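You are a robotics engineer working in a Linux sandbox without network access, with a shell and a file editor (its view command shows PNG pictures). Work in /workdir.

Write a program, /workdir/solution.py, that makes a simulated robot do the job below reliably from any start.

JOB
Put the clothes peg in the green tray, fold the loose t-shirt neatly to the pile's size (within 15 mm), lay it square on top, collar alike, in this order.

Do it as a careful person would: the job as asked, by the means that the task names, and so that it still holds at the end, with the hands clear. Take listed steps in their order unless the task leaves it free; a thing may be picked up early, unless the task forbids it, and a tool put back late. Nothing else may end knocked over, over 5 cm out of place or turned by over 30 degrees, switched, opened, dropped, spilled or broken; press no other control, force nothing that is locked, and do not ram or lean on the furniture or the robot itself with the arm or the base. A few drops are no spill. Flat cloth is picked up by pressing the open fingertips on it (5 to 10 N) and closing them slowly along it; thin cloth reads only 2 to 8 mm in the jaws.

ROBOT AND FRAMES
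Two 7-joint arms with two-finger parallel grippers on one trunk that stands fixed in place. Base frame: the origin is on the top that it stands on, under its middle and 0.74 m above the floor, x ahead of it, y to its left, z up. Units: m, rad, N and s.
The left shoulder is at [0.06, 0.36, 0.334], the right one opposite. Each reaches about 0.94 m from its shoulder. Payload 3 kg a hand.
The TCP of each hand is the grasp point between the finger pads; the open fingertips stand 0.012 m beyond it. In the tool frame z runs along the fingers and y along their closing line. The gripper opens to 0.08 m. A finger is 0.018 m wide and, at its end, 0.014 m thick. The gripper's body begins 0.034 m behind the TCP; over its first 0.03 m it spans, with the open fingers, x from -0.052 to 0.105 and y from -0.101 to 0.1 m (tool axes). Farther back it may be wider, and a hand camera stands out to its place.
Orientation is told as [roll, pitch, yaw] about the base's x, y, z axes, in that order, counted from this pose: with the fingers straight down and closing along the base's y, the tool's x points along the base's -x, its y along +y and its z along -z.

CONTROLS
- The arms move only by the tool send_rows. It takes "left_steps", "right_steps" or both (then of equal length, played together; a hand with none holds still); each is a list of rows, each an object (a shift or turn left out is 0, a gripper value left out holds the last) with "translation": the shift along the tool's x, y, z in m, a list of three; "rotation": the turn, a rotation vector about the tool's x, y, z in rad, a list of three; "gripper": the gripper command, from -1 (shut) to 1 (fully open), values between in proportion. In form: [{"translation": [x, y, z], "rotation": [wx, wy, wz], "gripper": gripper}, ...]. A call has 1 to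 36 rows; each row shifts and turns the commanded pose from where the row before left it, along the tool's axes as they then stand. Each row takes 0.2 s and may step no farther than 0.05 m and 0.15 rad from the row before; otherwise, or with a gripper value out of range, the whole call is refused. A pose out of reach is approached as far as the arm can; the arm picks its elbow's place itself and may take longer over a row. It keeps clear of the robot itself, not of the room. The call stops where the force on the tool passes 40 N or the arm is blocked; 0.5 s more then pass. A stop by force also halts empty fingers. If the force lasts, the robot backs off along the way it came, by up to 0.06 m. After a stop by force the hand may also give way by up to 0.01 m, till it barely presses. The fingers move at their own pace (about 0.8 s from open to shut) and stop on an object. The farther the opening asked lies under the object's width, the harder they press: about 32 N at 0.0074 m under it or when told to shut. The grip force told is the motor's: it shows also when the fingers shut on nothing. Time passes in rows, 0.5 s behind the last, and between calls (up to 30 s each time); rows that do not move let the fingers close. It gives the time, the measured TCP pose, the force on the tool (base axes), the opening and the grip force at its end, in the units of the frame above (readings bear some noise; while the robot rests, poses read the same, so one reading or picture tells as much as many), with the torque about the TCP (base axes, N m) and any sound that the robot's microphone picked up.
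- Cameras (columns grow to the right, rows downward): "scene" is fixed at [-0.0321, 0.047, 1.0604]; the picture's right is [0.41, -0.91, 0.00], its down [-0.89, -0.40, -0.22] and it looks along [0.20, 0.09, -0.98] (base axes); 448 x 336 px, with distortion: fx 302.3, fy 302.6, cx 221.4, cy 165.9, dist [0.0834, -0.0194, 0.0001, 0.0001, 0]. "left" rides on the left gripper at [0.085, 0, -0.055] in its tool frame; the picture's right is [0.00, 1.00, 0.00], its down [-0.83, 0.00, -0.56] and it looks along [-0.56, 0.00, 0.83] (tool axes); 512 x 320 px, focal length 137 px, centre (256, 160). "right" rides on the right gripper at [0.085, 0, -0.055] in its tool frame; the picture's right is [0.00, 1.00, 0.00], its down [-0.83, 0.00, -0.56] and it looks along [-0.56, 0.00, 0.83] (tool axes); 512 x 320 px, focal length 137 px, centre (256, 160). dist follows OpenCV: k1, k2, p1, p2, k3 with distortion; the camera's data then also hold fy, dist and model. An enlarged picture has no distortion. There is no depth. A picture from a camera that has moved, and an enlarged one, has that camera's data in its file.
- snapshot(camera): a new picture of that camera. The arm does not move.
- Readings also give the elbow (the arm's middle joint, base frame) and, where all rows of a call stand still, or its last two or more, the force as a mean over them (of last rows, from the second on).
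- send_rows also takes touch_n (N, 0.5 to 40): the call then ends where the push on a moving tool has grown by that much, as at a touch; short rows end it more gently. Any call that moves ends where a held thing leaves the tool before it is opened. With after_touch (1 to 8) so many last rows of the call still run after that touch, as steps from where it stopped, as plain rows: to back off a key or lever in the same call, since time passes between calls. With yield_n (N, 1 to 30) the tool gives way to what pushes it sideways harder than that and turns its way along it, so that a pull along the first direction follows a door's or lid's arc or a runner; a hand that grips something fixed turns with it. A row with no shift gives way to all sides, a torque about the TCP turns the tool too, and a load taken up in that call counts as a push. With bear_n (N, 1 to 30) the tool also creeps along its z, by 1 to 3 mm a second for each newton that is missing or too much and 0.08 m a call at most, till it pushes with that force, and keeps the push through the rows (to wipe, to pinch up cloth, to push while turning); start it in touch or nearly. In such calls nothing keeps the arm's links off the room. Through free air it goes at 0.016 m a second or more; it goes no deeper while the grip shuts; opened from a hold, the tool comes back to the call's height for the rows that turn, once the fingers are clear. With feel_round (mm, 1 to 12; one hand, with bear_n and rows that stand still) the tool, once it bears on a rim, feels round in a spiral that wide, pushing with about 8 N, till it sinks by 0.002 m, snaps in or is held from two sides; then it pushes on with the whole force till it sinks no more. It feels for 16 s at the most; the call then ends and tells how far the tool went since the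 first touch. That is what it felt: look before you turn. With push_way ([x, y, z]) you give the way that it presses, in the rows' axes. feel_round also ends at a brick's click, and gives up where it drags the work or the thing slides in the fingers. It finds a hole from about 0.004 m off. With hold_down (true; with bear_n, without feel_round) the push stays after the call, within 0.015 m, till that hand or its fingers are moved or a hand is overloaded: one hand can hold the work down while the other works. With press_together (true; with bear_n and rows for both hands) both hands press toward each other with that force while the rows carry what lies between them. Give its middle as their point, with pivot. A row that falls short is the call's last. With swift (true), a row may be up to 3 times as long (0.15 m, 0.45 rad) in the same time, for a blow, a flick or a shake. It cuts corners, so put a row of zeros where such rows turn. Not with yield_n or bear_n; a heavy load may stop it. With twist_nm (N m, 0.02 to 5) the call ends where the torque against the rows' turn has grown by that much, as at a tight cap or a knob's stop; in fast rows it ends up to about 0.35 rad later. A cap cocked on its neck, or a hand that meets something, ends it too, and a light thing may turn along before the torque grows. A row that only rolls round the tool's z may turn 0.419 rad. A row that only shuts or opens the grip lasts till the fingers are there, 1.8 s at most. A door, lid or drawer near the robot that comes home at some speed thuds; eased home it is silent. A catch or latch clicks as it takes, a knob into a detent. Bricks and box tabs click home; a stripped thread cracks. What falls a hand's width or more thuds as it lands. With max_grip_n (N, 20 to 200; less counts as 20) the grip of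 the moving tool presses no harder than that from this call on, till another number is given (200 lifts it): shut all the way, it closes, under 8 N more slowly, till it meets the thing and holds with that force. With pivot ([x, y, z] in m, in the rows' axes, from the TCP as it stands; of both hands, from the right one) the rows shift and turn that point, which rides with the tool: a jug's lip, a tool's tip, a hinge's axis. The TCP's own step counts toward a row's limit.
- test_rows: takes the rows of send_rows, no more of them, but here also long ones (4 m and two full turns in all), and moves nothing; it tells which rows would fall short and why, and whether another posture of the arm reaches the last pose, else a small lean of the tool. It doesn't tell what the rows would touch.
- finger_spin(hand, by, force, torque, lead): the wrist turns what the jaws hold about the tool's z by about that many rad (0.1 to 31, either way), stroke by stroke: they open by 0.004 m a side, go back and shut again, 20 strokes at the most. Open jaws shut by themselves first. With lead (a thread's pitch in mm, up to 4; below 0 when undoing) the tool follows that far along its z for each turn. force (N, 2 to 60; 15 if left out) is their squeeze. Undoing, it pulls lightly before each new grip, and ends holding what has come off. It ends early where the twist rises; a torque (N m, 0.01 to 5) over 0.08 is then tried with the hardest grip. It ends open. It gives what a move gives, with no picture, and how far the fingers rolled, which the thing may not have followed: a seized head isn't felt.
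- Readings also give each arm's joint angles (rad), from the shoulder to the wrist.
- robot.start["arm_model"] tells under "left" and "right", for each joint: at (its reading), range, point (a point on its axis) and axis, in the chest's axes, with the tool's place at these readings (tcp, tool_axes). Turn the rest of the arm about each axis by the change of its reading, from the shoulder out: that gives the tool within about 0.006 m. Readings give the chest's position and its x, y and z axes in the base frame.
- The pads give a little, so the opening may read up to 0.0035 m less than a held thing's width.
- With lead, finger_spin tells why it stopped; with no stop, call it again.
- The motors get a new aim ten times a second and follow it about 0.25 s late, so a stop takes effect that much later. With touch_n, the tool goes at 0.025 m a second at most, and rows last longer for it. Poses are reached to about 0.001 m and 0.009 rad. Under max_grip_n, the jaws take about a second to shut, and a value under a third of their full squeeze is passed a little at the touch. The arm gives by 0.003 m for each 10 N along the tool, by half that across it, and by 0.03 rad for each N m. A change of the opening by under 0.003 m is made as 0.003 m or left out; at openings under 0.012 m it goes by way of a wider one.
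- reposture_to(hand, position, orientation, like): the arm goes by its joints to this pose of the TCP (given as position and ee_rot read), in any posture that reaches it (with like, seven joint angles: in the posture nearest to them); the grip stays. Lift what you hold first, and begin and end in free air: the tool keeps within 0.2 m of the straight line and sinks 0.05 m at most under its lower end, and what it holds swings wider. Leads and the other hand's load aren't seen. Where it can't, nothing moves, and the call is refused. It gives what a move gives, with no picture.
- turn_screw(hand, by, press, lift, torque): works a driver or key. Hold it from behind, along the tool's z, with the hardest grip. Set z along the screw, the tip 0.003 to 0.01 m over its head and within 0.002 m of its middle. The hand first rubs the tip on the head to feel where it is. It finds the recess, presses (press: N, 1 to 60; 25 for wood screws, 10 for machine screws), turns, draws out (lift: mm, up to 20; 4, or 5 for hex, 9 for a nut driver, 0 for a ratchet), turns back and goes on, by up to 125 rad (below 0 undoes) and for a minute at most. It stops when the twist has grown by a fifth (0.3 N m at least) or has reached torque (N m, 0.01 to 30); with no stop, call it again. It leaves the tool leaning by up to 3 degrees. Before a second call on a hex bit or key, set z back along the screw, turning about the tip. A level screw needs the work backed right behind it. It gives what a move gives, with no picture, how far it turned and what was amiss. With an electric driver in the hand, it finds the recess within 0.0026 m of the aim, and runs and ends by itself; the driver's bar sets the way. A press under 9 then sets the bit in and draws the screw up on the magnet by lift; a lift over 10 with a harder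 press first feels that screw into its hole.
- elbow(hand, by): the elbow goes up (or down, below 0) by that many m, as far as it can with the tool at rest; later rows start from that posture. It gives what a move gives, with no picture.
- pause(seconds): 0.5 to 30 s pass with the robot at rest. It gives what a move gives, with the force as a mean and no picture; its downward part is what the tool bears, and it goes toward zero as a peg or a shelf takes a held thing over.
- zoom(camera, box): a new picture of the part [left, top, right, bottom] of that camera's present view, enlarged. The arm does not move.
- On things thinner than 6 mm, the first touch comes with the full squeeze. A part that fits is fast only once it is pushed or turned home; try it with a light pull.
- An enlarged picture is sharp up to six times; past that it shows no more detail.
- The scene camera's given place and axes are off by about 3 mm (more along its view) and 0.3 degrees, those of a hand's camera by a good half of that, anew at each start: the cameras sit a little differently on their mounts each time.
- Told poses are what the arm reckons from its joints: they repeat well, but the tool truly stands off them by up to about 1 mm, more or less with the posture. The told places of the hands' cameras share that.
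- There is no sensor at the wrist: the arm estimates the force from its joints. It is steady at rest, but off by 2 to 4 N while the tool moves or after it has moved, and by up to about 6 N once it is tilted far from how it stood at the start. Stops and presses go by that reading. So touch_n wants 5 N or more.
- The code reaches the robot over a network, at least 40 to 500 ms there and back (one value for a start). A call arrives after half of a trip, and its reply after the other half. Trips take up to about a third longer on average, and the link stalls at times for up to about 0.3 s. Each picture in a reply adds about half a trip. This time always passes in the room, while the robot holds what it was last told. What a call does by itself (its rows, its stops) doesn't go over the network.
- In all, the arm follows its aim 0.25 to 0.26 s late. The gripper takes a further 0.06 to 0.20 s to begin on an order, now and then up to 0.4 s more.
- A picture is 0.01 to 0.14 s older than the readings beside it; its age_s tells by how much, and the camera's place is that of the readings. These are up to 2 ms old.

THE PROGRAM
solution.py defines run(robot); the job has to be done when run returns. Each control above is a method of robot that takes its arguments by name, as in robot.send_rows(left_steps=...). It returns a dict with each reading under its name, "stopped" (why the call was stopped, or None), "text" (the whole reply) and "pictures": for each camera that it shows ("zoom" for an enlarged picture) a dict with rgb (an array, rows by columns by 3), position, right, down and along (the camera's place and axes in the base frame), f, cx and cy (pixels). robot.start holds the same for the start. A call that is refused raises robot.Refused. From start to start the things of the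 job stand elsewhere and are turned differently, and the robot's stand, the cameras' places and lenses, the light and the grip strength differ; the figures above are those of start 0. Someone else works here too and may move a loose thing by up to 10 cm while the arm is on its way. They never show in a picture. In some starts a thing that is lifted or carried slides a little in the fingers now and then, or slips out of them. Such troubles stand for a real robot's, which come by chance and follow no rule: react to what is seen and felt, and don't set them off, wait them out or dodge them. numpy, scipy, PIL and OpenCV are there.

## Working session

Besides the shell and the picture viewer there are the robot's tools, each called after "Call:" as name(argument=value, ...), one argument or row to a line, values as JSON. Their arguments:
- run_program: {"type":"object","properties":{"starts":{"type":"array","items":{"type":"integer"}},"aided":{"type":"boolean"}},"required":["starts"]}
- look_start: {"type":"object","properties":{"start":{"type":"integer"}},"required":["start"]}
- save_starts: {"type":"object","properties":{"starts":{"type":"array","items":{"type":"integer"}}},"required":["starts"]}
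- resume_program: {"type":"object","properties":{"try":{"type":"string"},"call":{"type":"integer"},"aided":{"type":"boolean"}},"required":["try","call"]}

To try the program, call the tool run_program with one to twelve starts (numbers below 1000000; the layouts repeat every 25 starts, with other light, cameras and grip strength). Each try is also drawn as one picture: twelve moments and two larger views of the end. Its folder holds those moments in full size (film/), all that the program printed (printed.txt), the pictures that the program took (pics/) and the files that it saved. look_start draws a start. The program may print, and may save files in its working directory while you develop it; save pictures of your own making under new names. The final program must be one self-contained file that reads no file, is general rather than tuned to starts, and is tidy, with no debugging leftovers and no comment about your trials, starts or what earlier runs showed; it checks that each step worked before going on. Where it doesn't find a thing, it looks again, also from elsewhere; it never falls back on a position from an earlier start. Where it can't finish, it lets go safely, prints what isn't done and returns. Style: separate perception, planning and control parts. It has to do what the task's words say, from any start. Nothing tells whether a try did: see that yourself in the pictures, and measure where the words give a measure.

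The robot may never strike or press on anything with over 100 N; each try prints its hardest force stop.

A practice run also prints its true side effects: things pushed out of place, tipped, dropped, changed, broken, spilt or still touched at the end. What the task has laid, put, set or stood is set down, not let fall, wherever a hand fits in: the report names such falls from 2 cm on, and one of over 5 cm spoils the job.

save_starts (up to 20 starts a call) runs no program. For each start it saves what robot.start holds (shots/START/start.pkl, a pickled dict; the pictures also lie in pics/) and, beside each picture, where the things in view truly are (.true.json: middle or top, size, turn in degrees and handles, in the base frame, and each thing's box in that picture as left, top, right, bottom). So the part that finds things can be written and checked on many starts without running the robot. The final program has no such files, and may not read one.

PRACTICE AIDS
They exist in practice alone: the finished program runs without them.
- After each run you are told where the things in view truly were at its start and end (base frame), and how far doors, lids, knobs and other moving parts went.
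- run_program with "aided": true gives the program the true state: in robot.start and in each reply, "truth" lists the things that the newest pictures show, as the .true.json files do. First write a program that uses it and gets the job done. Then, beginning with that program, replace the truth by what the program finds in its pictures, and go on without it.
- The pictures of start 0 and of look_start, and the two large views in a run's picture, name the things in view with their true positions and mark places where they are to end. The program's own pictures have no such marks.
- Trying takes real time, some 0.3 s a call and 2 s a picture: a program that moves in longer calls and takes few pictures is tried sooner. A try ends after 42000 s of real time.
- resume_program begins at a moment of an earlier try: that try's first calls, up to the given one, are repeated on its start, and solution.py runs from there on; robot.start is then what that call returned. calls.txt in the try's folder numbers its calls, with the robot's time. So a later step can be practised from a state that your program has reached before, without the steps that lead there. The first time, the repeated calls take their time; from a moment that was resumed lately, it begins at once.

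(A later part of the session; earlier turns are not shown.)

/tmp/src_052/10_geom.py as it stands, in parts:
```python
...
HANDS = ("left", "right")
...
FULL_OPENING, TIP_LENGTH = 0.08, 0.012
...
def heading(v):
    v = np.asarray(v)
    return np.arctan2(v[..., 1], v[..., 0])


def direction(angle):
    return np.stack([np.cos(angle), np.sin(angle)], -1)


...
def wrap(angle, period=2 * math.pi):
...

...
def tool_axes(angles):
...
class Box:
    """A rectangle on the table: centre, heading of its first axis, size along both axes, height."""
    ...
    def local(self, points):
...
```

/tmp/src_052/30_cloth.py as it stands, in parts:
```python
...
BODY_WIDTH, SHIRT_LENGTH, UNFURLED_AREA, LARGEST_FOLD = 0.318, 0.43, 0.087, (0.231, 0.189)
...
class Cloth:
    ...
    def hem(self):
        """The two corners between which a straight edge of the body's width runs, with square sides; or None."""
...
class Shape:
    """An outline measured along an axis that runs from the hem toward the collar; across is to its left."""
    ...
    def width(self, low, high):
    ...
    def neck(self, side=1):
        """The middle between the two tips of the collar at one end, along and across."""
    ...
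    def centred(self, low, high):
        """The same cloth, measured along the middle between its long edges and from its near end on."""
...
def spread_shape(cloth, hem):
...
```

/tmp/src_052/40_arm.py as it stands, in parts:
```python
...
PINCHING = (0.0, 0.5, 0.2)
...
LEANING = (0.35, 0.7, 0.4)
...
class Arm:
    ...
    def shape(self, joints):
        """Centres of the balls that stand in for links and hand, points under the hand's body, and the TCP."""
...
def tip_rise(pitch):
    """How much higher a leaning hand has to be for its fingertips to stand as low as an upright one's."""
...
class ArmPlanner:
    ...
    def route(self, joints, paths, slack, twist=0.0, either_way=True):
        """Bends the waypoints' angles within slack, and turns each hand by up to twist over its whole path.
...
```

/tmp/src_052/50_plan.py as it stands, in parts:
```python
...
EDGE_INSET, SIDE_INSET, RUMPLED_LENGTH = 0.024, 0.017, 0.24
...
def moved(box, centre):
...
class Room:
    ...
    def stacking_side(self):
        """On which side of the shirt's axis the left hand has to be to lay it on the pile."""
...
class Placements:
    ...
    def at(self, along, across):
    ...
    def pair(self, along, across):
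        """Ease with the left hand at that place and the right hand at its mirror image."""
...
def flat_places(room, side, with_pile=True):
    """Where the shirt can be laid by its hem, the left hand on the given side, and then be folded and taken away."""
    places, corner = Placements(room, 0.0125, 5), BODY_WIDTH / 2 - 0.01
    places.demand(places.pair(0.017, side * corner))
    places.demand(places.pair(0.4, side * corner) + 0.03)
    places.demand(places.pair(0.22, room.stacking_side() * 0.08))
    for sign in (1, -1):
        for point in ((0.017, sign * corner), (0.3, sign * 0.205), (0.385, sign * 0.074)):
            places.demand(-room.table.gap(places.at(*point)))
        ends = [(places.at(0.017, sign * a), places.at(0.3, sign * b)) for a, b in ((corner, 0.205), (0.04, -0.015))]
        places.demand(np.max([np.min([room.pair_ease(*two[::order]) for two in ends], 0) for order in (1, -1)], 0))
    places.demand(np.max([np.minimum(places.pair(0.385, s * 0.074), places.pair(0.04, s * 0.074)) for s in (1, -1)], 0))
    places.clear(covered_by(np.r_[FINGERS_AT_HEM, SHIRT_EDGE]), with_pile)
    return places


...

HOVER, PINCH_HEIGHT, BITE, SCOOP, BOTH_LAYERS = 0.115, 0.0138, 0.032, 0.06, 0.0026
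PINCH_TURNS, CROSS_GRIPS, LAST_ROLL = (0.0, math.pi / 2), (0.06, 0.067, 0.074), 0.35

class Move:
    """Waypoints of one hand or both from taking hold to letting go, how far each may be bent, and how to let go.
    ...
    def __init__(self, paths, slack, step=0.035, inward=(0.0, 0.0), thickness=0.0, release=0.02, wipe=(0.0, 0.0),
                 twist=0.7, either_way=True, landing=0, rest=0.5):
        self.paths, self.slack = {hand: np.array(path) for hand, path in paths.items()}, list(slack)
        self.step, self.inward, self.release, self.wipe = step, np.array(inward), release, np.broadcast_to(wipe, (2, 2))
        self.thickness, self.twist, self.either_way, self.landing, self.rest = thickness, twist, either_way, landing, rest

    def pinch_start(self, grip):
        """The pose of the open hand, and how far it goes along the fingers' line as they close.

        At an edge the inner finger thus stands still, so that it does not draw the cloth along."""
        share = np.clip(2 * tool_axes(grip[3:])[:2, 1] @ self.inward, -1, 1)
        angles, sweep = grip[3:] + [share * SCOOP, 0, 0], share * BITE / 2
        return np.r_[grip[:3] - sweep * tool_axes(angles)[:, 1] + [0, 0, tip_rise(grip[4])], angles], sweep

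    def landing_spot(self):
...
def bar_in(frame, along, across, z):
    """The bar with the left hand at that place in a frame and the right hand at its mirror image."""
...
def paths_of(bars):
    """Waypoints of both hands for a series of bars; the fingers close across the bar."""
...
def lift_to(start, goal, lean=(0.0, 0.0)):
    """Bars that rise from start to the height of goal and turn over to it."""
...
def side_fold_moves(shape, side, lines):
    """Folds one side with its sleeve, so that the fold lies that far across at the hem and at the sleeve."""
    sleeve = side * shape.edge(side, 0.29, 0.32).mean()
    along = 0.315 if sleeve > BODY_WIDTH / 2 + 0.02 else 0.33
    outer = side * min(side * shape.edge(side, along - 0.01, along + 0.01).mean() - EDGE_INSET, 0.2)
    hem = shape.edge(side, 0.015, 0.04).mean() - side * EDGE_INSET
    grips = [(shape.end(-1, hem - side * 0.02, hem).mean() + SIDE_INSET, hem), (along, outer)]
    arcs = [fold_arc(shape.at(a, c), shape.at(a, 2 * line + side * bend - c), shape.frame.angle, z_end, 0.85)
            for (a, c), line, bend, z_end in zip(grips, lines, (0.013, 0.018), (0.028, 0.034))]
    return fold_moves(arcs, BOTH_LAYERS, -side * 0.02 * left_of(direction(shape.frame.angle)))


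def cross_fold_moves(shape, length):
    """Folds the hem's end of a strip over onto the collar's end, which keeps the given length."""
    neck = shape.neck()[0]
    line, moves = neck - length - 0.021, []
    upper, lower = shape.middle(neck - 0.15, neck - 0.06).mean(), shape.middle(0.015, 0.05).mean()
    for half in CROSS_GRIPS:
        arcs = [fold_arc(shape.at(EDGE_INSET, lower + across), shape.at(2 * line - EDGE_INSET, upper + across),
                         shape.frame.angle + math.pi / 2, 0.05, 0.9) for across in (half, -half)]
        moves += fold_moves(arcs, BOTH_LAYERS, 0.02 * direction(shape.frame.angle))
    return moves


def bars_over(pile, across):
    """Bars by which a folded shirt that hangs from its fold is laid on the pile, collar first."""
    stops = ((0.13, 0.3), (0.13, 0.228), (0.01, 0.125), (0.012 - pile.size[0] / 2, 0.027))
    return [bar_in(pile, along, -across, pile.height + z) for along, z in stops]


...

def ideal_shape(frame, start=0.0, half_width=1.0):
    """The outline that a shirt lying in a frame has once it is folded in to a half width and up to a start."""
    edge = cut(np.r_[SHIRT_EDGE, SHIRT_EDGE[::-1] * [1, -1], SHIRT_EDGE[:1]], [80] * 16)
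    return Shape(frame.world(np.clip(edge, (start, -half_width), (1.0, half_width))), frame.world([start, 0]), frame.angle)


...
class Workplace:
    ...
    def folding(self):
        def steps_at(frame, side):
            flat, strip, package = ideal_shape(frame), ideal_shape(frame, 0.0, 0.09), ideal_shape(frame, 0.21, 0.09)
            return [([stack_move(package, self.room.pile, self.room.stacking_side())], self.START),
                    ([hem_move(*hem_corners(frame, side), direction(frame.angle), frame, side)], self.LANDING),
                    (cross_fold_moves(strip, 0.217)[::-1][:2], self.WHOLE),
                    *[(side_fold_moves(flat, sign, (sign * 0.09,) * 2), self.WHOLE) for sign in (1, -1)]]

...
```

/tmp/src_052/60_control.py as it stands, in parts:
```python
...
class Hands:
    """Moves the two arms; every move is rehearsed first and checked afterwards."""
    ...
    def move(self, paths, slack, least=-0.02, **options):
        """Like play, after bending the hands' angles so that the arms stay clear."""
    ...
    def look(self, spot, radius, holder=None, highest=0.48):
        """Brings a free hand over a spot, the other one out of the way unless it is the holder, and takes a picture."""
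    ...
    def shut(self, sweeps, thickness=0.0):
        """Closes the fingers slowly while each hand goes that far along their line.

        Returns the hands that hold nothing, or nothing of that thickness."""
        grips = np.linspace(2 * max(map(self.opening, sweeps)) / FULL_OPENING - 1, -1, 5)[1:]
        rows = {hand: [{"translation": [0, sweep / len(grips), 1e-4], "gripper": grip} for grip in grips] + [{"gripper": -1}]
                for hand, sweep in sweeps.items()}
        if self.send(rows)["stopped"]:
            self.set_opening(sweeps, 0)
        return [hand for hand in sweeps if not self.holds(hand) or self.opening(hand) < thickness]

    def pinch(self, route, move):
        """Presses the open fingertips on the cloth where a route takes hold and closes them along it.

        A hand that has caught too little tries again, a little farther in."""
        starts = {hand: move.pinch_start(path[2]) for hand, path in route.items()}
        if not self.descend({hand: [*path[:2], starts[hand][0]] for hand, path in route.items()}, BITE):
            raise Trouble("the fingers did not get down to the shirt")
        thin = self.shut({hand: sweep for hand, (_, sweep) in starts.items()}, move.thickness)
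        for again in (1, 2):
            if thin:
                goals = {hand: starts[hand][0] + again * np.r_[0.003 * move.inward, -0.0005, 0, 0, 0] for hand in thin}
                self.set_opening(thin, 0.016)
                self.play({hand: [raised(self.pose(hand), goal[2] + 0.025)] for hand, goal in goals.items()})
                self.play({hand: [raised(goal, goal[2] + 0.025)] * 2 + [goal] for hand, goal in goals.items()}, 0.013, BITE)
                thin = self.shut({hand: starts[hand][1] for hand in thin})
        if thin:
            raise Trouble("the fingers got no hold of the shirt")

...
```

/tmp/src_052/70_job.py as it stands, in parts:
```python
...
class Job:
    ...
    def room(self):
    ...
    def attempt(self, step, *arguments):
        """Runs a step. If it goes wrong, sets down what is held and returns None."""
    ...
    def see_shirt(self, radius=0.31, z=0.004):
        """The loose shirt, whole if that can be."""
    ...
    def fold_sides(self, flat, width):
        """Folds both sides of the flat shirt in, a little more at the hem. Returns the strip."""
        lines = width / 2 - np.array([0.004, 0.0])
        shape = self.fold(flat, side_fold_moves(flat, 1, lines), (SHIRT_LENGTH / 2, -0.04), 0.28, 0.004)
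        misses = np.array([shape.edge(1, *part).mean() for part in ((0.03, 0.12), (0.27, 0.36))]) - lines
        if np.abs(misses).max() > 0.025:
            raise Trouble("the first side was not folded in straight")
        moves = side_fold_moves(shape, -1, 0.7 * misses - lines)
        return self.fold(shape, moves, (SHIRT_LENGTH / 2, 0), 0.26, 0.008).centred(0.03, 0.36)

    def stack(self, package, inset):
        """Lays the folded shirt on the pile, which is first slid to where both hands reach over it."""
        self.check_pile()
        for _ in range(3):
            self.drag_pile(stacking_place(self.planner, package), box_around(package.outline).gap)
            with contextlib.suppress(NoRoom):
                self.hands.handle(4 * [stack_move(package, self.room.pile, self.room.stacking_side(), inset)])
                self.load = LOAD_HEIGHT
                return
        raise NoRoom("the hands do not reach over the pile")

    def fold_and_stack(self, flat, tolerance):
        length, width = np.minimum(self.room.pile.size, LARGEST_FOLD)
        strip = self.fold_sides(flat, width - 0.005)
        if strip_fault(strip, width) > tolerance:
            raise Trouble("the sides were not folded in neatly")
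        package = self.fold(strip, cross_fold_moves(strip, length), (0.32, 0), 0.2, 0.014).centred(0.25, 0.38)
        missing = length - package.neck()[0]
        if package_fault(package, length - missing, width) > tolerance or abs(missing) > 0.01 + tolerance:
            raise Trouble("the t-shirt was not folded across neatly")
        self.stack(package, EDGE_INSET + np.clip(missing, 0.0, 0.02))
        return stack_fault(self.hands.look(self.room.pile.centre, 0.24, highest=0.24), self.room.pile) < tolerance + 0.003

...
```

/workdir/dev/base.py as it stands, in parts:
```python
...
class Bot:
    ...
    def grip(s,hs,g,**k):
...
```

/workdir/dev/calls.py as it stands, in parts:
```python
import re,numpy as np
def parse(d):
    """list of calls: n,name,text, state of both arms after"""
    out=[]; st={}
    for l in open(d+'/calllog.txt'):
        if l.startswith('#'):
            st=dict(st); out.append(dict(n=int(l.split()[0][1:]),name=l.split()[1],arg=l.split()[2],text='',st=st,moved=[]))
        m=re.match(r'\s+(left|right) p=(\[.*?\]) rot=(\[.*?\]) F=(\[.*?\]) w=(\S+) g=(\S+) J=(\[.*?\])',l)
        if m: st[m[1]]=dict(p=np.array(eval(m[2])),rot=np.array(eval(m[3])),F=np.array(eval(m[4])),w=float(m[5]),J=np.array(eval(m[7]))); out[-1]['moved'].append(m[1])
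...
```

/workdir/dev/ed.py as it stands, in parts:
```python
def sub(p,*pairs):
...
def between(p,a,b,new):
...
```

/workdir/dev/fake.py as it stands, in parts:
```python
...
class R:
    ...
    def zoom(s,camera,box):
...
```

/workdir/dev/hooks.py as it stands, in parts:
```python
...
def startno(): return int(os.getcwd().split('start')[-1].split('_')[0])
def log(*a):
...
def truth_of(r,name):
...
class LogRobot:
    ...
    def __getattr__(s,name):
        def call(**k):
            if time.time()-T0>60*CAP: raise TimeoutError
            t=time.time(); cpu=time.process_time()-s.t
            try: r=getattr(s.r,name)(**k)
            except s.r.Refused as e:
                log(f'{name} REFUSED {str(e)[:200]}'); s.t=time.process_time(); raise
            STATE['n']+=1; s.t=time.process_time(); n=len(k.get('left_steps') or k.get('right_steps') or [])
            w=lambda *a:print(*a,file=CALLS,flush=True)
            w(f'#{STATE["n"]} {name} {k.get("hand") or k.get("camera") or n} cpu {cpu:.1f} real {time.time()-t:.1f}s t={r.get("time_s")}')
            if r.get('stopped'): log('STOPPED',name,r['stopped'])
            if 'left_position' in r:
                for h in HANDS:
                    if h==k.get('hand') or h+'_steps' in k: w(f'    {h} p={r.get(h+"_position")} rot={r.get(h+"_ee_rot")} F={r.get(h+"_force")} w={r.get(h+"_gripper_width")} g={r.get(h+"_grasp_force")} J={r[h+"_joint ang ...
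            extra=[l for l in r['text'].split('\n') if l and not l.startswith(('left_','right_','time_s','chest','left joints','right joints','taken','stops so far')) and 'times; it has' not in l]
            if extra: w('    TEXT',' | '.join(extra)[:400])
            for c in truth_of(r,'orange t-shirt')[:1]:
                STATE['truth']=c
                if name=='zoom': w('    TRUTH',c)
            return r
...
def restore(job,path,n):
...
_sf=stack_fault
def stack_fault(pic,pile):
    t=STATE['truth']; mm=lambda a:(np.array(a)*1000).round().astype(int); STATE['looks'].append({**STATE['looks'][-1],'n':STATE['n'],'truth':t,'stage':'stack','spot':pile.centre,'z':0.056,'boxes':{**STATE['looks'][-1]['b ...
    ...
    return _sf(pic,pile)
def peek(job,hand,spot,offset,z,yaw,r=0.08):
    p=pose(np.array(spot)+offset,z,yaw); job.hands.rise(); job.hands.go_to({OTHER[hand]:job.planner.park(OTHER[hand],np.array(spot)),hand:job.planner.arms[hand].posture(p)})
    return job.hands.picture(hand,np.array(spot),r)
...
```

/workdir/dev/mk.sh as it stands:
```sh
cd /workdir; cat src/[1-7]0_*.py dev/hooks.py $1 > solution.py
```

```bash
cd /workdir/dev; cat > /tmp/e.py <<'E'
from ed import *
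sub('src/50_plan.py',
'HOVER, PINCH_HEIGHT, BITE, SCOOP, BOTH_LAYERS = 0.115, 0.0138, 0.032, 0.06, 0.0026','HOVER, PINCH_HEIGHT, BOTH_LAYERS = 0.115, 0.0138, 0.0026',
'PINCH_TURNS, CROSS_GRIPS, LAST_ROLL = (0.0, math.pi / 2), (0.06, 0.067, 0.074), 0.35','PINCH_TURNS, CROSS_GRIPS, LAST_ROLL = (0.0, math.pi / 2), (0.06, 0.067, 0.074), 0.0',
'landing=0, rest=0.5):','landing=0, rest=0.5, bite=0.032, scoop=0.0):',
'''either_way, landing, rest
''','''either_way, landing, rest
        self.bite, self.scoop = bite, scoop
''',
'[share * SCOOP, 0, 0], share * BITE / 2','[share * self.scoop, 0, 0], share * self.bite / 2',
'neck - length - 0.021, []','neck - length - 0.012, []')
between('src/50_plan.py','def bars_over','def ideal_shape','''def bars_over(pile, across, held=0.172):
    """Bars by which a folded shirt, held that far from its fold, is laid on the pile, fold first."""
    stops = ((-0.015, 0.25), (-0.015, held + 0.008), (0.5 * held, 0.55 * held + 0.01), (held - 0.008, 0.03))
    return [bar_in(pile, along - pile.size[0] / 2, -across, pile.height + z) for along, z in stops]


def stack_move(shape, pile, side):
    """Lifts the folded shirt by its shoulders and hem together, so that no flap can open, and lays it on the pile face up."""
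    length, inward = shape.neck()[0], -direction(shape.frame.angle)
    held = SHIRT_LENGTH - length - 0.033
    half = max(shape.width(held - 0.02, held + 0.01).mean() / 2 - 0.014, 0.074)
    middle = moved(shape.frame, shape.at(held, shape.middle(held - 0.02, held + 0.01).mean()))
    start, lay = bar_in(middle, 0.0, side * half, 0.0162), bars_over(pile, side * (half + 0.002), held)
    lift = lift_to(start, lay[0], 0.07 * inward)
    paths = paths_of([start, *lift, *lay[1:]])
    for path in paths.values():
        path[-1][3] = LAST_ROLL * math.sin(pile.angle - path[-1][5])
    return Move(paths, [PINCHING] + [LEANING] * (len(lift) + 3), inward=inward, thickness=2 * BOTH_LAYERS, release=0.03,
                wipe=0.04 * direction(pile.angle), twist=0.4, landing=3, rest=2.0, bite=np.clip(length - held, 0.04, 0.075),
                scoop=0.07)


''')
sub('src/50_plan.py','places.pair(0.22, room.stacking_side() * 0.08)','places.pair(0.385, room.stacking_side() * 0.078)')
sub('src/60_control.py','for hand, path in route.items()}, BITE)','for hand, path in route.items()}, move.bite)','0.013, BITE)','0.013, move.bite)',
'''        grips = np.linspace(2 * max(map(self.opening, sweeps)) / FULL_OPENING - 1, -1, 5)[1:]
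''','''        opening = max(map(self.opening, sweeps))
        grips = np.linspace(2 * opening / FULL_OPENING - 1, -1, 2 + int(opening / 0.009))[1:]
''')
sub('src/70_job.py','def stack(self, package, inset):','def stack(self, package):','stacking_side(), inset)','stacking_side())','self.stack(package, EDGE_INSET + np.clip(missing, 0.0, 0.02))','self.stack(package)')
sub('dev/hooks.py',"""            for c in truth_of(r,'orange t-shirt')[:1]:""","""            for c in sorted(truth_of(r,'folded orange t-shirt'),key=lambda c:c['centre'][2])[-1:]:
                if c['centre'][2]>0.02: STATE['tp']=c
            for c in truth_of(r,'orange t-shirt')[:1]:""")
between('dev/hooks.py','def stack_fault(pic,pile):','def peek','''def true_pile(pile):
    c=STATE.get('tp')
    return Box(c['centre'][:2],pile.angle+wrap(math.radians(c['yaw'])-pile.angle,math.pi/2),(0.229,0.189),0.042) if c else pile
def stack_fault(pic,pile):
    t=STATE['truth']; tp=true_pile(pile); mm=lambda a:(np.array(a)*1000).round().astype(int); STATE['looks'].append({**STATE['looks'][-1],'n':STATE['n'],'truth':t,'stage':'stack','spot':pile.centre,'z':0.056,'true_pile':vars(tp).copy(),'boxes':{**STATE['looks'][-1]['boxes'],'pile':vars(pile).copy()}}); pickle.dump(STATE['looks'],open('looks.pkl','wb'))
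    if t: log('  final',mm(tp.local(np.array(t['own_corners']+[t['neck']])[:,:2])).tolist(),'z',mm(t['neck'][2]),'rect',mm(tp.local(np.array(t['corners'])[:,:2])).tolist(),t['top_z'],t['lies_open'],'pile err',mm(tp.local(pile.centre)),round(math.degrees(pile.angle-tp.angle),1))
    return _sf(pic,pile)
''')
E
PYTHONPATH=. python3 /tmp/e.py
cat > x2.py <<'E'
_call=Hands.call
def shots(s):
    for c in HANDS: _call(s,'snapshot',camera=c)
def _cc(s,control,**k):
    r=_call(s,control,**k)
    if control=='pause' and k['seconds']>1: shots(s); STATE['stacking']=True
    return r
Hands.call=_cc
_lg=Hands.let_go
def _l(s,*a):
    if STATE.pop('stacking',0): shots(s)
    _lg(s,*a)
Hands.let_go=_l
STRIPS={50:158,52:186,56:173,59:162,65:144,53:145,57:177}
def experiment(job):
    n=STRIPS[startno()]; restore(job,f'/workdir/runs/052_start{startno()}',n)
    cloth=job.see_shirt(0.26,0.008); t=STATE['truth']; hem=np.mean(t['own_corners'][:2],0)[:2]
    strip=Shape(cloth.outline,hem,heading(np.array(t['neck'][:2])-hem)).centred(0.03,0.36)
    job.fold_sides=lambda *a: strip
    job.attempt(job.fold_and_stack,None,0.03)
    stack_fault(job.hands.look(job.room.pile.centre,0.26),job.room.pile)
    job.finish=lambda:None
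E
cd ..; sh dev/mk.sh dev/x2.py; sed -n '160,164p' runs/052_start59/calls.txt | cut -c1-150; grep '^#16[12] ' runs/052_start59/calllog.txt; cat dev/fake.py; cat dev/all.sh
```

```text
160 307.0 s reposture_to
161 307.1 s snapshot
162 307.1 s zoom
163 318.5 s reposture_to
164 322.2 s reposture_to
#161 snapshot left cpu 0.0 real 0.4s t=None
#162 zoom left cpu 0.0 real 0.3s t=None
import os,sys,pickle,glob,traceback
sys.path.insert(0,'/workdir/dev')
start=int(sys.argv[1]); flip=len(sys.argv)>2
os.makedirs(f'/tmp/fake/999_start{start}',exist_ok=True); os.chdir(f'/tmp/fake/999_start{start}')
exec(open('/tmp/fake_solution.py').read())
from util import loadpic
from truthroom import truth_room
S=pickle.load(open(f'/workdir/shots/{start%25}/start.pkl','rb')); TR=truth_room(start)
arms={h:Arm(h,S['arm_model'][h],np.array([0,0,0.334])) for h in HANDS}
d=glob.glob(f'/workdir/runs/0[23][90]_start{200+start%25}')
real={f.split('/')[-1][:-4]:loadpic(f) for f in sorted(glob.glob(d[0]+'/pics/00*.png'))} if d else {}
queue=[real[k] for k in real if not k.startswith('000')][:6]
OUT=np.array([(0,0.159),(0.25,0.159),(0.25,0.2),(0.33,0.24),(0.385,0.15),(0.43,0.053),(0.422,0)]); OUT=np.r_[OUT,OUT[::-1]*[1,-1]].astype('f4')
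M=np.array([(a,b) for a in np.arange(0,0.44,0.004) for b in np.arange(-0.24,0.241,0.004) if cv2.pointPolygonTest(OUT,(a,b),False)>=0])
class R:
    class Refused(Exception): pass
    def __init__(s):
        s.q={h:np.array(S[h+'_joint angles']) for h in arms}; s.w={h:0.08 for h in arms}; s.held={}; s.trail={}
        a=heading(TR['along']); s.table=Box(TR['along']*(TR['s0']+TR['s1'])/2+TR['back']*(TR['front_t']+TR['back_t'])/2,a,(TR['s1']-TR['s0'],TR['back_t']-TR['front_t']))
        s.pile=Box(TR['pile']['centre'][:2],math.radians(TR['pile']['yaw']+90),(0.229,0.189),0.042); s.home=s.pile.centre.copy()
        s.tray=Box(TR['tray']['centre'][:2],math.radians(TR['tray']['yaw']),(0.13,0.10),0.028); s.sign=Box(TR['sign'],a,(0.21,0.117),0.134)
        s.peg=Box(TR['peg']['centre'][:2],math.radians(TR['peg']['yaw']),PEG_SIZE,0.014)
        c=np.array(TR['heap']['centre'][:2]); tip=np.array(TR['heap']['own_corners'][3][:2]); s.sign1=(1 if flip else -1)*(1 if s.pile.centre[1]>0 else 1)
        g=dist(M,(0.33,0.24*s.sign1)); rnd=np.random.default_rng(0); u=unit(c-tip)
        s.W=np.where((g<0.08)[:,None],tip+g[:,None]*direction(heading(u)+rnd.uniform(-.7,.7,len(g))),c+0.01*u+0.095*np.sqrt(rnd.random((len(g),1)))*direction(rnd.uniform(0,7,len(g))))
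        s.up=False; s.z=0.003; s.start={**S,**s.rep()}
        if real: s.start['pictures']={k:real['000_'+k] for k in ('scene','left','right')}
    def tip(s,h): return arms[h].forward(s.q[h])[2:]
    def tcp(s,h): p,A=s.tip(h); return p-lean_shift(A),A
    def rep(s):
        r=dict(text='',stopped=None)
        for h in arms:
            p,A=s.tcp(h); r[h+'_position']=p.round(4); r[h+'_ee_rot']=Rotation.from_matrix(A@FINGERS_DOWN).as_euler('xyz').round(3); r[h+'_joint angles']=s.q[h].round(3); r[h+'_force']=[0,0,0]
            r[h+'_gripper_width']=0.006 if h in s.held else s.w[h]; r[h+'_grasp_force']=30*(s.w[h]<0.003)
        return r
    def release(s):
        hs=list(s.held); T={h:np.array(s.trail[h]) for h in hs}; top=max(t[:,2].max() for t in T.values()); t0=T[hs[0]]
        if s.held[hs[0]]=='peg': s.peg=Box(t0[-1,:2],s.tray.angle,PEG_SIZE,0.014)
        elif len(hs)==2:
            a,b=[T[h][-1,:2] for h in hs]; a0,b0=[T[h][0,:2] for h in hs]; e=unit(b-a); n=left_of(e); n=n*np.sign(n@(t0[-5,:2]-a))
            if top>0.28 and t0[-1,2]<0.05:
                ma,mb=[M[s.held[h]] for h in hs]; me=unit(mb-ma); mn=left_of(me); off=(M-ma)@mn; sg=np.sign(off.mean()); off=off*sg
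                s.W=(a+b)/2+((M-(ma+mb)/2)@me)[:,None]*e+np.minimum(np.where(off<-0.025,-off,off),dist(t0[t0[:,2]>0.42][-1,:2],a))[:,None]*n; s.up=sg*(left_of(e)@n)<0; s.z=0.003
            elif top>0.28: e0=unit(b0-a0); q=s.W-(a0+b0)/2; s.W=(a+b)/2+(q@e0)[:,None]*e+(q@left_of(e0)*np.sign((q@left_of(e0)).mean())+0.012)[:,None]*n; s.z=0.06; s.up=True
            else:
                bend=lambda p,p0:(p+p0)/2+unit(p-p0)*(0.0065 if dist(p,p0)<0.11 else 0.009 if dist(p,p0)<0.26 else 0.021); m=bend(a,a0); n=left_of(unit(bend(b,b0)-m)); n=n*np.sign(n@(a0-a)); o=(s.W-m)@n; s.W=s.W-2*np.maximum(o,0)[:,None]*n
        else: s.W=t0[-1,:2]+(M-M.mean(0))*0.45
        s.held={}
    def send_rows(s,**k):
        for i in range(len(k.get('left_steps') or k['right_steps'])):
            for h in arms:
                if h+'_steps' not in k: continue
                row=k[h+'_steps'][i]; p0,A=s.tcp(h)
                assert np.linalg.norm(row.get('rotation',[0]))<=0.15 and np.linalg.norm(row.get('translation',[0]))<=0.05*(3 if k.get('swift') else 1)
                B=A@Rotation.from_rotvec(row.get('rotation',[0,0,0])).as_matrix(); p=p0+A@np.array(row.get('translation',[0,0,0]))+lean_shift(B); p0=p0+lean_shift(A); s.q[h]=arms[h].follow(s.q[h],p,B)
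                if h in s.held: s.trail[h].append(p)
                if p[2]<0.03 and s.w[h]>0.06 and s.pile.gap(p[:2])<0.009:
                    sh=(p-p0)[:2]*min(1,(0.009-s.pile.gap(p[:2]))/max(1e-6,dist(p,p0))); s.pile.centre=s.pile.centre+sh; s.W=s.W+sh*(s.z>0.05)
                if 'bear_n' in k: s.pile.centre=s.pile.centre+0.82*(p-p0)[:2]; s.pile.angle+=0.65*(A@row['rotation'])[2]
                if 'gripper' in row:
                    assert -1<=row['gripper']<=1
                    s.w[h]=(row['gripper']+1)*0.04
                    if s.w[h]>0.01 and h in s.held and p[2]<0.12 and dist(p,s.trail[h][0])>0.01: s.release()
                    elif s.w[h]<0.003 and h not in s.held:
                        if dist(p[:2],s.peg.centre)<0.012: s.held[h]='peg'
                        elif dist(s.W,p[:2]).min()<0.012: s.held[h]=int(np.argmin(dist(s.W,p[:2])-0.1*dist(M,(0.22,0))))
                        s.trail[h]=[p]
        if len(s.held)==1:
            (h,i),=s.held.items()
            if i!='peg' and s.trail[h][-1][2]>0.15 and h+'_steps' in k:
                p=s.trail[h][-1]; e=unit(p[:2]-s.trail[h][-3][:2]); g=dist(M,M[i]); L=g.max()
                s.W=p[:2]-np.maximum(g-0.23,0)[:,None]*e+np.minimum(0.06,L-g)[:,None]*np.sin(M[:,:1]*900+M[:,1:]*700)*left_of(e)
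        return s.rep()
    def reposture_to(s,hand,position,orientation,like): s.q[hand]=np.array(like); return s.rep()
    def render(s,camera,box):
        p,A=s.tcp(camera); k=min(512/(box[2]-box[0]),320/(box[3]-box[1]))
        pic=dict(position=p+A@[0.085,0,-0.055],right=A@[0,1,0],down=A@unit([-0.83,0,-0.56]),along=A@unit([-0.56,0,0.83]),f=137*k,cx=(256-box[0])*k,cy=(160-box[1])*k)
        im=np.full((int((box[3]-box[1])*k),int((box[2]-box[0])*k),3),70,'u1'); pic['rgb']=im
        def px(P):
            r=P-pic['position']; z=np.maximum(r@pic['along'],0.02); return np.c_[pic['cx']+pic['f']*(r@pic['right'])/z,pic['cy']+pic['f']*(r@pic['down'])/z].round().astype('i4')
        def prism(c,z0,z1,col): cv2.fillConvexPoly(im,cv2.convexHull(px(np.vstack([np.insert(c,2,z,axis=1) for z in (z0,z1)]))),col)
        yy,xx=np.mgrid[:im.shape[0],:im.shape[1]]; ray=pic['along']+(xx-pic['cx'])[...,None]/pic['f']*pic['right']+(yy-pic['cy'])[...,None]/pic['f']*pic['down']
        im[s.table.gap(pic['position'][:2]+ray[...,:2]*(pic['position'][2]/np.maximum(-ray[...,2],1e-3))[...,None])<0]=190
        prism(s.tray.corners(),0.02,0.028,(50,110,60)); 
        if 'peg' not in s.held.values(): prism(s.peg.corners(),0.004,0.014,(190,150,110))
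        prism(s.pile.world(np.array([(-.114,.094),(.09,.094),(.114,.05),(.114,-.05),(.09,-.094),(-.114,-.094)])),0.015,0.025,(200,100,40))
        rad=max(1,int(round(0.003*pic['f']/pic['position'][2])))
        for q in px(np.insert(s.W,2,s.z,axis=1)): cv2.circle(im,tuple(map(int,q)),rad,(200,100,40),-1)
        if s.up:
            for q in px(np.insert(s.W[dist(M,(0.28,0))<0.03],2,s.z,axis=1)): cv2.circle(im,tuple(map(int,q)),rad+1,(230,230,230),-1)
        return pic
    def pause(s,seconds): return s.rep()
    def snapshot(s,camera): return dict(text='',pictures={camera:queue.pop(0) if queue else s.render(camera,[0,0,512,320])})
    def zoom(s,camera,box):
        pic=s.render(camera,box); cv2.imwrite(f'{STATE["n"]+1:03d}.png',pic['rgb'][:,:,::-1]); return dict(text='',pictures={'zoom':pic})
r=R(); Survey.other_things=lambda *a:[r.sign]
if not real: Survey.table=lambda *a:r.table
run(r)
b=box_around(r.W,r.pile.angle); print(start,'calls',STATE['n'],'cpu %.0f'%time.process_time(),'pile off %.3f'%dist(r.pile.centre,r.home),'shirt',r.pile.local(b.centre),b.size,'peg',r.tray.gap(r.peg.centre)<0)
cd /workdir/dev; cat ../src/[1-7]0_*.py hooks.py > /tmp/fake_solution.py; export OMP_NUM_THREADS=1 OPENBLAS_NUM_THREADS=1
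for n in ${L:-0 1 2 3 4 5 6 7 8 9 10 11 12 13 14 15 16 17 18 19 20 21 23 24}; do echo $n; done | xargs -P2 -I{} sh -c "timeout ${T:-90} python fake.py {} $1 2>&1 | tr '\n' ' ' | cut -c1-230; echo"
```

Call:
resume_program(
  try="052_start59",
  call=160,
  aided=true,
)

```text
start 59: the program ran to its end; ended at 402 s after 49 calls; force stops 0; side effects: stall pile was pushed out of place; picture: runs/053_start59/film.png
truly, at the start (base frame, m): clothes peg middle [0.12, -0.003, 0.007], turned -87.0 degrees; green tray top [0.407, 0.563, 0.004], turned 157.0 degrees; orange t-shirt middle [0.361, 0.198, 0.022], its own corners (two of the hem, then the upper outer ends) [[0.414, 0.215, 0.003], [0.356, 0.192, 0.002], [0.335, 0.263, 0.001], [0.391, 0.078, 0.001]], the middle of its top edge [0.311, 0.168, 0.002], 22% lying open; green tray middle [0.407, 0.563, 0.014], turned 67.0 degrees; price sign middle [0.362, 0.727, 0.067], turned 45.0 degrees; folded orange t-shirt middle [0.6, 0.351, 0.031], turned 57.0 degrees; folded orange t-shirt middle [0.59, 0.36, 0.01], turned 54.0 degrees
truly, at the end (base frame, m): clothes peg middle [0.403, 0.564, 0.011], turned 99.0 degrees; green tray top [0.407, 0.563, 0.004], turned 157.0 degrees; orange t-shirt middle [0.703, 0.389, 0.055], its own corners (two of the hem, then the upper outer ends) [[0.56, 0.339, 0.033], [0.597, 0.486, 0.058], [0.687, 0.428, 0.051], [0.683, 0.345, 0.044]], the middle of its top edge [0.731, 0.474, 0.053], 32% lying open; folded orange t-shirt middle [0.654, 0.403, 0.031], turned 55.0 degrees; folded orange t-shirt middle [0.643, 0.41, 0.01], turned 52.0 degrees
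```

```bash
cd /workdir; cat > dev/fl.sh <<'E'
grep 'shape\|truth\|shut\|final\|STOP\|!\|fault\|Error' /workdir/runs/$1/log.txt | sed 's/Shape(Box([^)]*))//; s/\] *\[/][/g; s/  */ /g' | cut -c1-260
E
sh dev/fl.sh 053_start59; ls runs/053_start59/pics | grep png | tr '\n' ' '; cd dev; python3 sv.py 053:59; cp /tmp/t.png /tmp/t1.png
```

```text
[164 9m] < strip_fault 0.008
[169 10m] shut {'left': '31/6N', 'right': '48/2N'}
[181 10m] shape neck [432 8] ends [216 215 217 220 223][420 432 421 423 423] edges [ 0 0 0 0 0 91 87 89 87][ 0 0 0 0 0 -101 -96 -90 -85]
[181 10m] truth [[411, -26], [422, 48], [342, 37], [339, -56], [425, 5]] rect [[229, 84], [225, -99], [415, -89], [418, 83]] 0.054 0.26
[181 10m] < package_fault 0.010
[190 11m] shut {'left': '65/8N', 'right': '24/6N'}
[194 12m] shut {'right': '27/3N'}
[208 15m] final [[40, 106], [94, -35], [-13, -39], [-57, 31], [-22, -102]] z 53 rect [[55, 99], [-152, 51], [-104, -120], [82, -89]] 0.093 0.32 pile err [1 0] 1.1
[208 15m] < stack_fault 1.000
[211 15m] final [[40, 106], [94, -35], [-13, -39], [-57, 31], [-22, -102]] z 53 rect [[55, 99], [-152, 51], [-104, -120], [82, -89]] 0.093 0.32 pile err [1 0] 1.1
[211 15m] < stack_fault 1.000
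193_left.png 194_zoom.png 212_left.png 213_zoom.png 216_left.png 217_zoom.png 231_left.png 232_right.png 234_left.png 235_right.png 242_left.png 243_zoom.png 245_left.png 246_zoom.png 
```

View /tmp/t1.png

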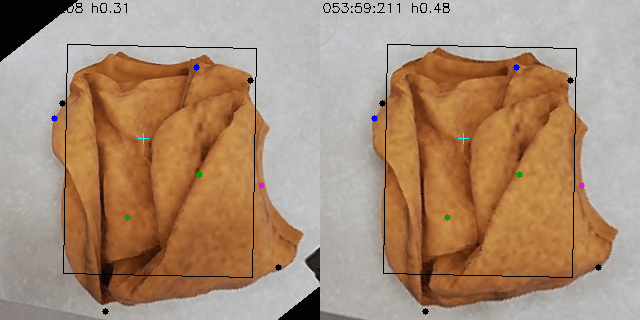

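```bash
cd /workdir; grep -A2 '^#18[89] \|^#19[0-4] ' runs/053_start59/calllog.txt | cut -c1-125 | grep -v '^--'; cd dev; W=3 S=600 python3 raw.py 053:59:194,213,231,232,234,235
```

```text
#188 send_rows 4 cpu 0.0 real 2.7s t=358.9
    left p=[0.4303, 0.3363, 0.0565] rot=[0.003, -0.077, -0.779] F=[-1.4, 0.0, 1.3] w=0.0401 g=0.0 J=[-0.138, 0.195, 0.202, 2.
    right p=[0.5385, 0.231, 0.0555] rot=[-0.002, -0.195, 2.211] F=[1.5, 1.1, -0.4] w=0.0394 g=0.1 J=[0.703, 1.028, 0.223, 1.2
#189 send_rows 4 cpu 0.0 real 10.1s t=360.7
    left p=[0.4474, 0.3499, 0.0178] rot=[-0.072, -0.037, -0.855] F=[-2.5, -0.5, 9.2] w=0.0391 g=0.8 J=[-0.187, 0.361, 0.183, 
    right p=[0.5556, 0.2442, 0.0189] rot=[0.072, -0.164, 2.199] F=[0.0, -1.0, 5.9] w=0.0401 g=0.7 J=[0.752, 1.286, 0.199, 0.8
#190 send_rows 6 cpu 0.0 real 18.4s t=363.0
    left p=[0.4339, 0.3378, 0.0191] rot=[-0.068, -0.04, -0.85] F=[0.8, 2.4, 7.7] w=0.0065 g=8.9 J=[-0.171, 0.342, 0.201, 2.73
    right p=[0.5406, 0.2328, 0.0201] rot=[0.068, -0.169, 2.204] F=[2.8, 2.7, 5.8] w=0.0024 g=14.5 J=[0.73, 1.164, 0.209, 1.04
#191 send_rows 1 cpu 0.0 real 15.9s t=364.9
    right p=[0.5408, 0.2338, 0.0215] rot=[0.068, -0.169, 2.204] F=[0.6, 0.6, 1.0] w=0.0163 g=0.0 J=[0.73, 1.166, 0.209, 1.044
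#192 send_rows 1 cpu 0.0 real 8.0s t=365.8
    right p=[0.5387, 0.2318, 0.0356] rot=[0.068, -0.169, 2.204] F=[1.2, -0.5, 1.2] w=0.0163 g=0.1 J=[0.724, 1.121, 0.213, 1.0
#193 send_rows 5 cpu 0.0 real 14.3s t=367.5
    right p=[0.554, 0.2418, 0.0179] rot=[0.074, -0.162, 2.194] F=[0.3, -0.1, 3.4] w=0.0405 g=0.7 J=[0.745, 1.267, 0.204, 0.85
#194 send_rows 6 cpu 0.0 real 15.6s t=369.2
    right p=[0.5376, 0.2313, 0.0193] rot=[0.071, -0.164, 2.198] F=[1.6, 1.4, 2.9] w=0.0027 g=13.5 J=[0.728, 1.152, 0.211, 1.0
[194 12m] shut {'right': '27/3N'}
```

View /tmp/t.png

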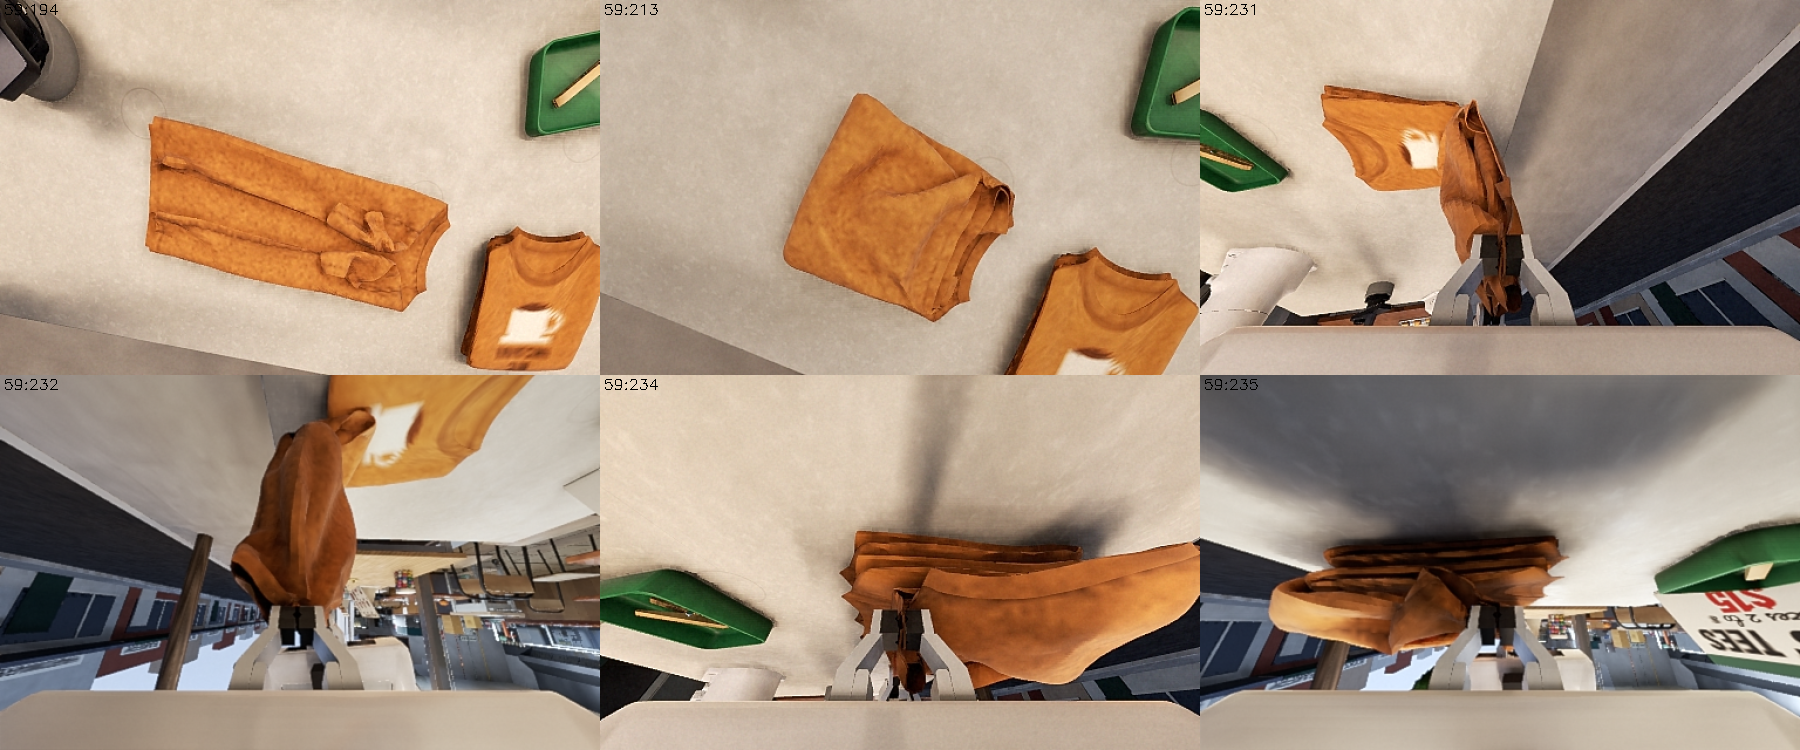

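```bash
cd /workdir/dev; grep -H '< lay_flat' ../runs/052_*/log.txt | cut -c8-90; cp -r ../src /tmp/src_loop; cp /tmp/src_052/* ../src/; cat > /tmp/e.py <<'E'
from ed import *
sub('src/50_plan.py',
'HOVER, PINCH_HEIGHT, BITE, SCOOP, BOTH_LAYERS = 0.115, 0.0138, 0.032, 0.06, 0.0026','HOVER, PINCH_HEIGHT, BITE, BOTH_LAYERS = 0.115, 0.0138, 0.032, 0.0026',
'''        share = np.clip(2 * tool_axes(grip[3:])[:2, 1] @ self.inward, -1, 1)
        angles, sweep = grip[3:] + [share * SCOOP, 0, 0], share * BITE / 2
        return np.r_[grip[:3] - sweep * tool_axes(angles)[:, 1] + [0, 0, tip_rise(grip[4])], angles], sweep
''','''        line = tool_axes(grip[3:])[:, 1]
        sweep = np.clip(2 * line[:2] @ self.inward, -1, 1) * BITE / 2
        return np.r_[grip[:3] - sweep * line + [0, 0, tip_rise(grip[4])], grip[3:]], sweep
''',
'neck - length - 0.021, []','neck - length - 0.01, []',
'''shape.at(a, 2 * line + side * bend - c), shape.frame.angle, z_end, 0.85)
            for (a, c), line, bend, z_end in zip(grips, lines, (0.013, 0.018), (0.028, 0.034))]''',
'''shape.at(a + ahead, 2 * line + side * bend - c), shape.frame.angle, z_end, 0.85)
            for (a, c), line, (ahead, bend, z_end) in zip(grips, lines, ((0.018, 0.013, 0.028), (0.0, 0.018, 0.034)))]''')
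sub('src/70_job.py','np.array([0.004, 0.0])','np.array([0.025, -0.004])','((0.03, 0.12), (0.27, 0.36))','((0.015, 0.05), (0.27, 0.36))',
'''        missing = length - package.neck()[0]
''','''        missing = length - 0.016 - package.neck()[0]
''','np.clip(missing, 0.0, 0.02)','np.clip(missing, -0.004, 0.012)')
E
PYTHONPATH=. python3 /tmp/e.py
python3 - <<'E'
s=open('x2.py').read(); s=s[:s.index('STRIPS=')]+'''import re
def experiment(job):
    d=f'/workdir/runs/052_start{startno()}'; n=int(re.findall(r'\\[(\\d+) \\d+m\\] < lay_flat',open(d+'/log.txt').read())[0]); restore(job,d,n)
    cloth=job.see_shirt()
    job.attempt(job.fold_and_stack,spread_shape(cloth,cloth.hem()),0.03)
    stack_fault(job.hands.look(job.room.pile.centre,0.26),job.room.pile)
    job.finish=lambda:None
'''
open('x2.py','w').write(s)
E
cd ..; sh dev/mk.sh dev/x2.py
```

```text
/052_start50/log.txt:[128 16m] < lay_flat Shape(Box([ 0.178 -0.007],42,[0. 0.]))
/052_start52/log.txt:[152 28m] < lay_flat Shape(Box([ 0.156 -0.004],37,[0. 0.]))
/052_start53/log.txt:[109 23m] < lay_flat Shape(Box([0.188 0.231],-49,[0. 0.]))
/052_start54/log.txt:[159 34m] < lay_flat Shape(Box([0.556 0.077],221,[0. 0.]))
/052_start54/log.txt:[341 64m] < lay_flat Shape(Box([0.54  0.055],224,[0. 0.]))
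/052_start56/log.txt:[139 19m] < lay_flat Shape(Box([0.218 0.014],43,[0. 0.]))
/052_start57/log.txt:[147 25m] < lay_flat Shape(Box([0.205 0.013],46,[0. 0.]))
/052_start58/log.txt:[176 32m] < lay_flat Shape(Box([ 0.199 -0.012],48,[0. 0.]))
/052_start58/log.txt:[350 62m] < lay_flat Shape(Box([ 0.19 -0.02],51,[0. 0.]))
/052_start59/log.txt:[132 16m] < lay_flat Shape(Box([0.201 0.015],45,[0. 0.]))
/052_start60/log.txt:[175 39m] < lay_flat Shape(Box([ 0.257 -0.044],58,[0. 0.]))
/052_start62/log.txt:[193 40m] < lay_flat Shape(Box([ 0.241 -0.021],54,[0. 0.]))
/052_start63/log.txt:[254 49m] < lay_flat Shape(Box([0.225 0.029],44,[0. 0.]))
/052_start65/log.txt:[110 20m] < lay_flat Shape(Box([0.555 0.059],218,[0. 0.]))
```

Call:
resume_program(
  try="052_start59",
  call=130,
  aided=true,
)

```text
start 59: the program ran to its end; ended at 465 s after 128 calls; force stops 0; side effects: stall pile was pushed out of place; picture: runs/054_start59/film.png
truly, at the start (base frame, m): clothes peg middle [0.12, -0.003, 0.007], turned -87.0 degrees; green tray top [0.407, 0.563, 0.004], turned 157.0 degrees; orange t-shirt middle [0.361, 0.198, 0.022], its own corners (two of the hem, then the upper outer ends) [[0.414, 0.215, 0.003], [0.356, 0.192, 0.002], [0.335, 0.263, 0.001], [0.391, 0.078, 0.001]], the middle of its top edge [0.311, 0.168, 0.002], 22% lying open; green tray middle [0.407, 0.563, 0.014], turned 67.0 degrees; price sign middle [0.362, 0.727, 0.067], turned 45.0 degrees; folded orange t-shirt middle [0.6, 0.351, 0.031], turned 57.0 degrees; folded orange t-shirt middle [0.59, 0.36, 0.01], turned 54.0 degrees
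truly, at the end (base frame, m): clothes peg middle [0.403, 0.564, 0.011], turned 99.0 degrees; green tray top [0.407, 0.563, 0.004], turned 157.0 degrees; orange t-shirt middle [0.661, 0.385, 0.051], its own corners (two of the hem, then the upper outer ends) [[0.569, 0.345, 0.045], [0.687, 0.447, 0.048], [0.663, 0.439, 0.044], [0.584, 0.327, 0.001]], the middle of its top edge [0.557, 0.476, 0.038], 36% lying open
```

```bash
cd /workdir/dev; sh fl.sh 054_start59; cat > rv.sh <<'E'
cd /workdir/dev; r=$1; s=$2; python3 sv.py $r:$s:-1; cp /tmp/t.png /tmp/t1.png
n=$(ls ../runs/${r}_start$s/pics/*zoom.png | sed 's/.*\///; s/_.*//' | sed -n "${3:-3,4}p" | tr '\n' ',')$(ls ../runs/${r}_start$s/pics/*.png | sed 's/.*\///' | grep -B1 right | grep -A1 left | grep 'left\|right' | sed 's/_.*//' | head -2 | paste -sd,)
W=4 S=400 python3 raw.py $r:$s:$n; python3 -c "
import cv2,numpy as np
a=cv2.imread('/tmp/t.png'); b=cv2.resize(cv2.imread('/tmp/t1.png'),(250,250),interpolation=cv2.INTER_AREA); cv2.imwrite('/tmp/t.png',np.hstack([a,b]))"
E
sh rv.sh 054 59
```

```text
[139 11m] shut {'left': '27/2N', 'right': '37/6N'}
[149 12m] shape neck [432 0] ends [-2 -1 -2 -3 -5][420 430 420 429 422] edges [ 87 95 100 105 108 108 108 106 98][-154 -155 -157 -158 -159 -179 -195 -191 -146]
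[149 12m] truth [[-1, -155], [30, 8], [310, 60], [327, -151], [423, -6]] rect [[0, 79], [-1, -155], [362, -191], [411, 92]] 0.035 0.75
[154 12m] shut {'left': '31/4N', 'right': '37/5N'}
[164 13m] shape neck [429 -4] ends [62 -4 -3 -3 -4][420 425 419 428 418] edges [ 85 94 97 102 103 103 102 102 95][-62 -67 -75 -80 -86 -87 -87 -89 -89]
[164 13m] truth [[25, 16], [22, 17], [311, 60], [329, -56], [422, -9]] rect [[0, 82], [0, -57], [412, -93], [411, 89]] 0.036 0.51
[164 13m] < strip_fault 0.006
[169 14m] shut {'left': '20/6N', 'right': '37/-2N'}
[173 15m] shut {'left': '0/6N'}
[177 17m] shut {'left': '0/8N'}
[194 18m] shut {'left': '0/1N', 'right': '17/3N'}
[198 19m] shut {'left': '0/-0N', 'right': '20/3N'}
[202 19m] shut {'left': '0/1N'}
[218 21m] shut {'left': '34/9N', 'right': '31/1N'}
[228 22m] shape neck [428 -9] ends [203 200 197 195 196][423 422 418 427 412] edges [ 0 0 0 0 92 94 94 94 88][ 0 0 0 0 -93 -96 -95 -94 -94]
[228 22m] truth [[384, -4], [373, 20], [317, 50], [338, -62], [422, -14]] rect [[205, 93], [214, -100], [414, -98], [409, 84]] 0.046 0.29
[228 22m] < package_fault 0.006
[237 23m] shut {'left': '61/7N', 'right': '31/7N'}
[241 24m] shut {'right': '24/6N'}
[255 28m] final [[36, 96], [-2, -55], [13, -35], [14, 102], [121, -4]] z 38 rect [[80, 150], [-102, 92], [-121, -91], [101, -99]] 0.076 0.36 pile err [1 0] 1.1
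[255 28m] < stack_fault 0.044
[258 28m] final [[36, 96], [-2, -55], [13, -35], [14, 102], [121, -4]] z 38 rect [[80, 150], [-102, 92], [-121, -91], [101, -99]] 0.076 0.36 pile err [1 0] 1.1
[258 28m] < stack_fault 0.050
```

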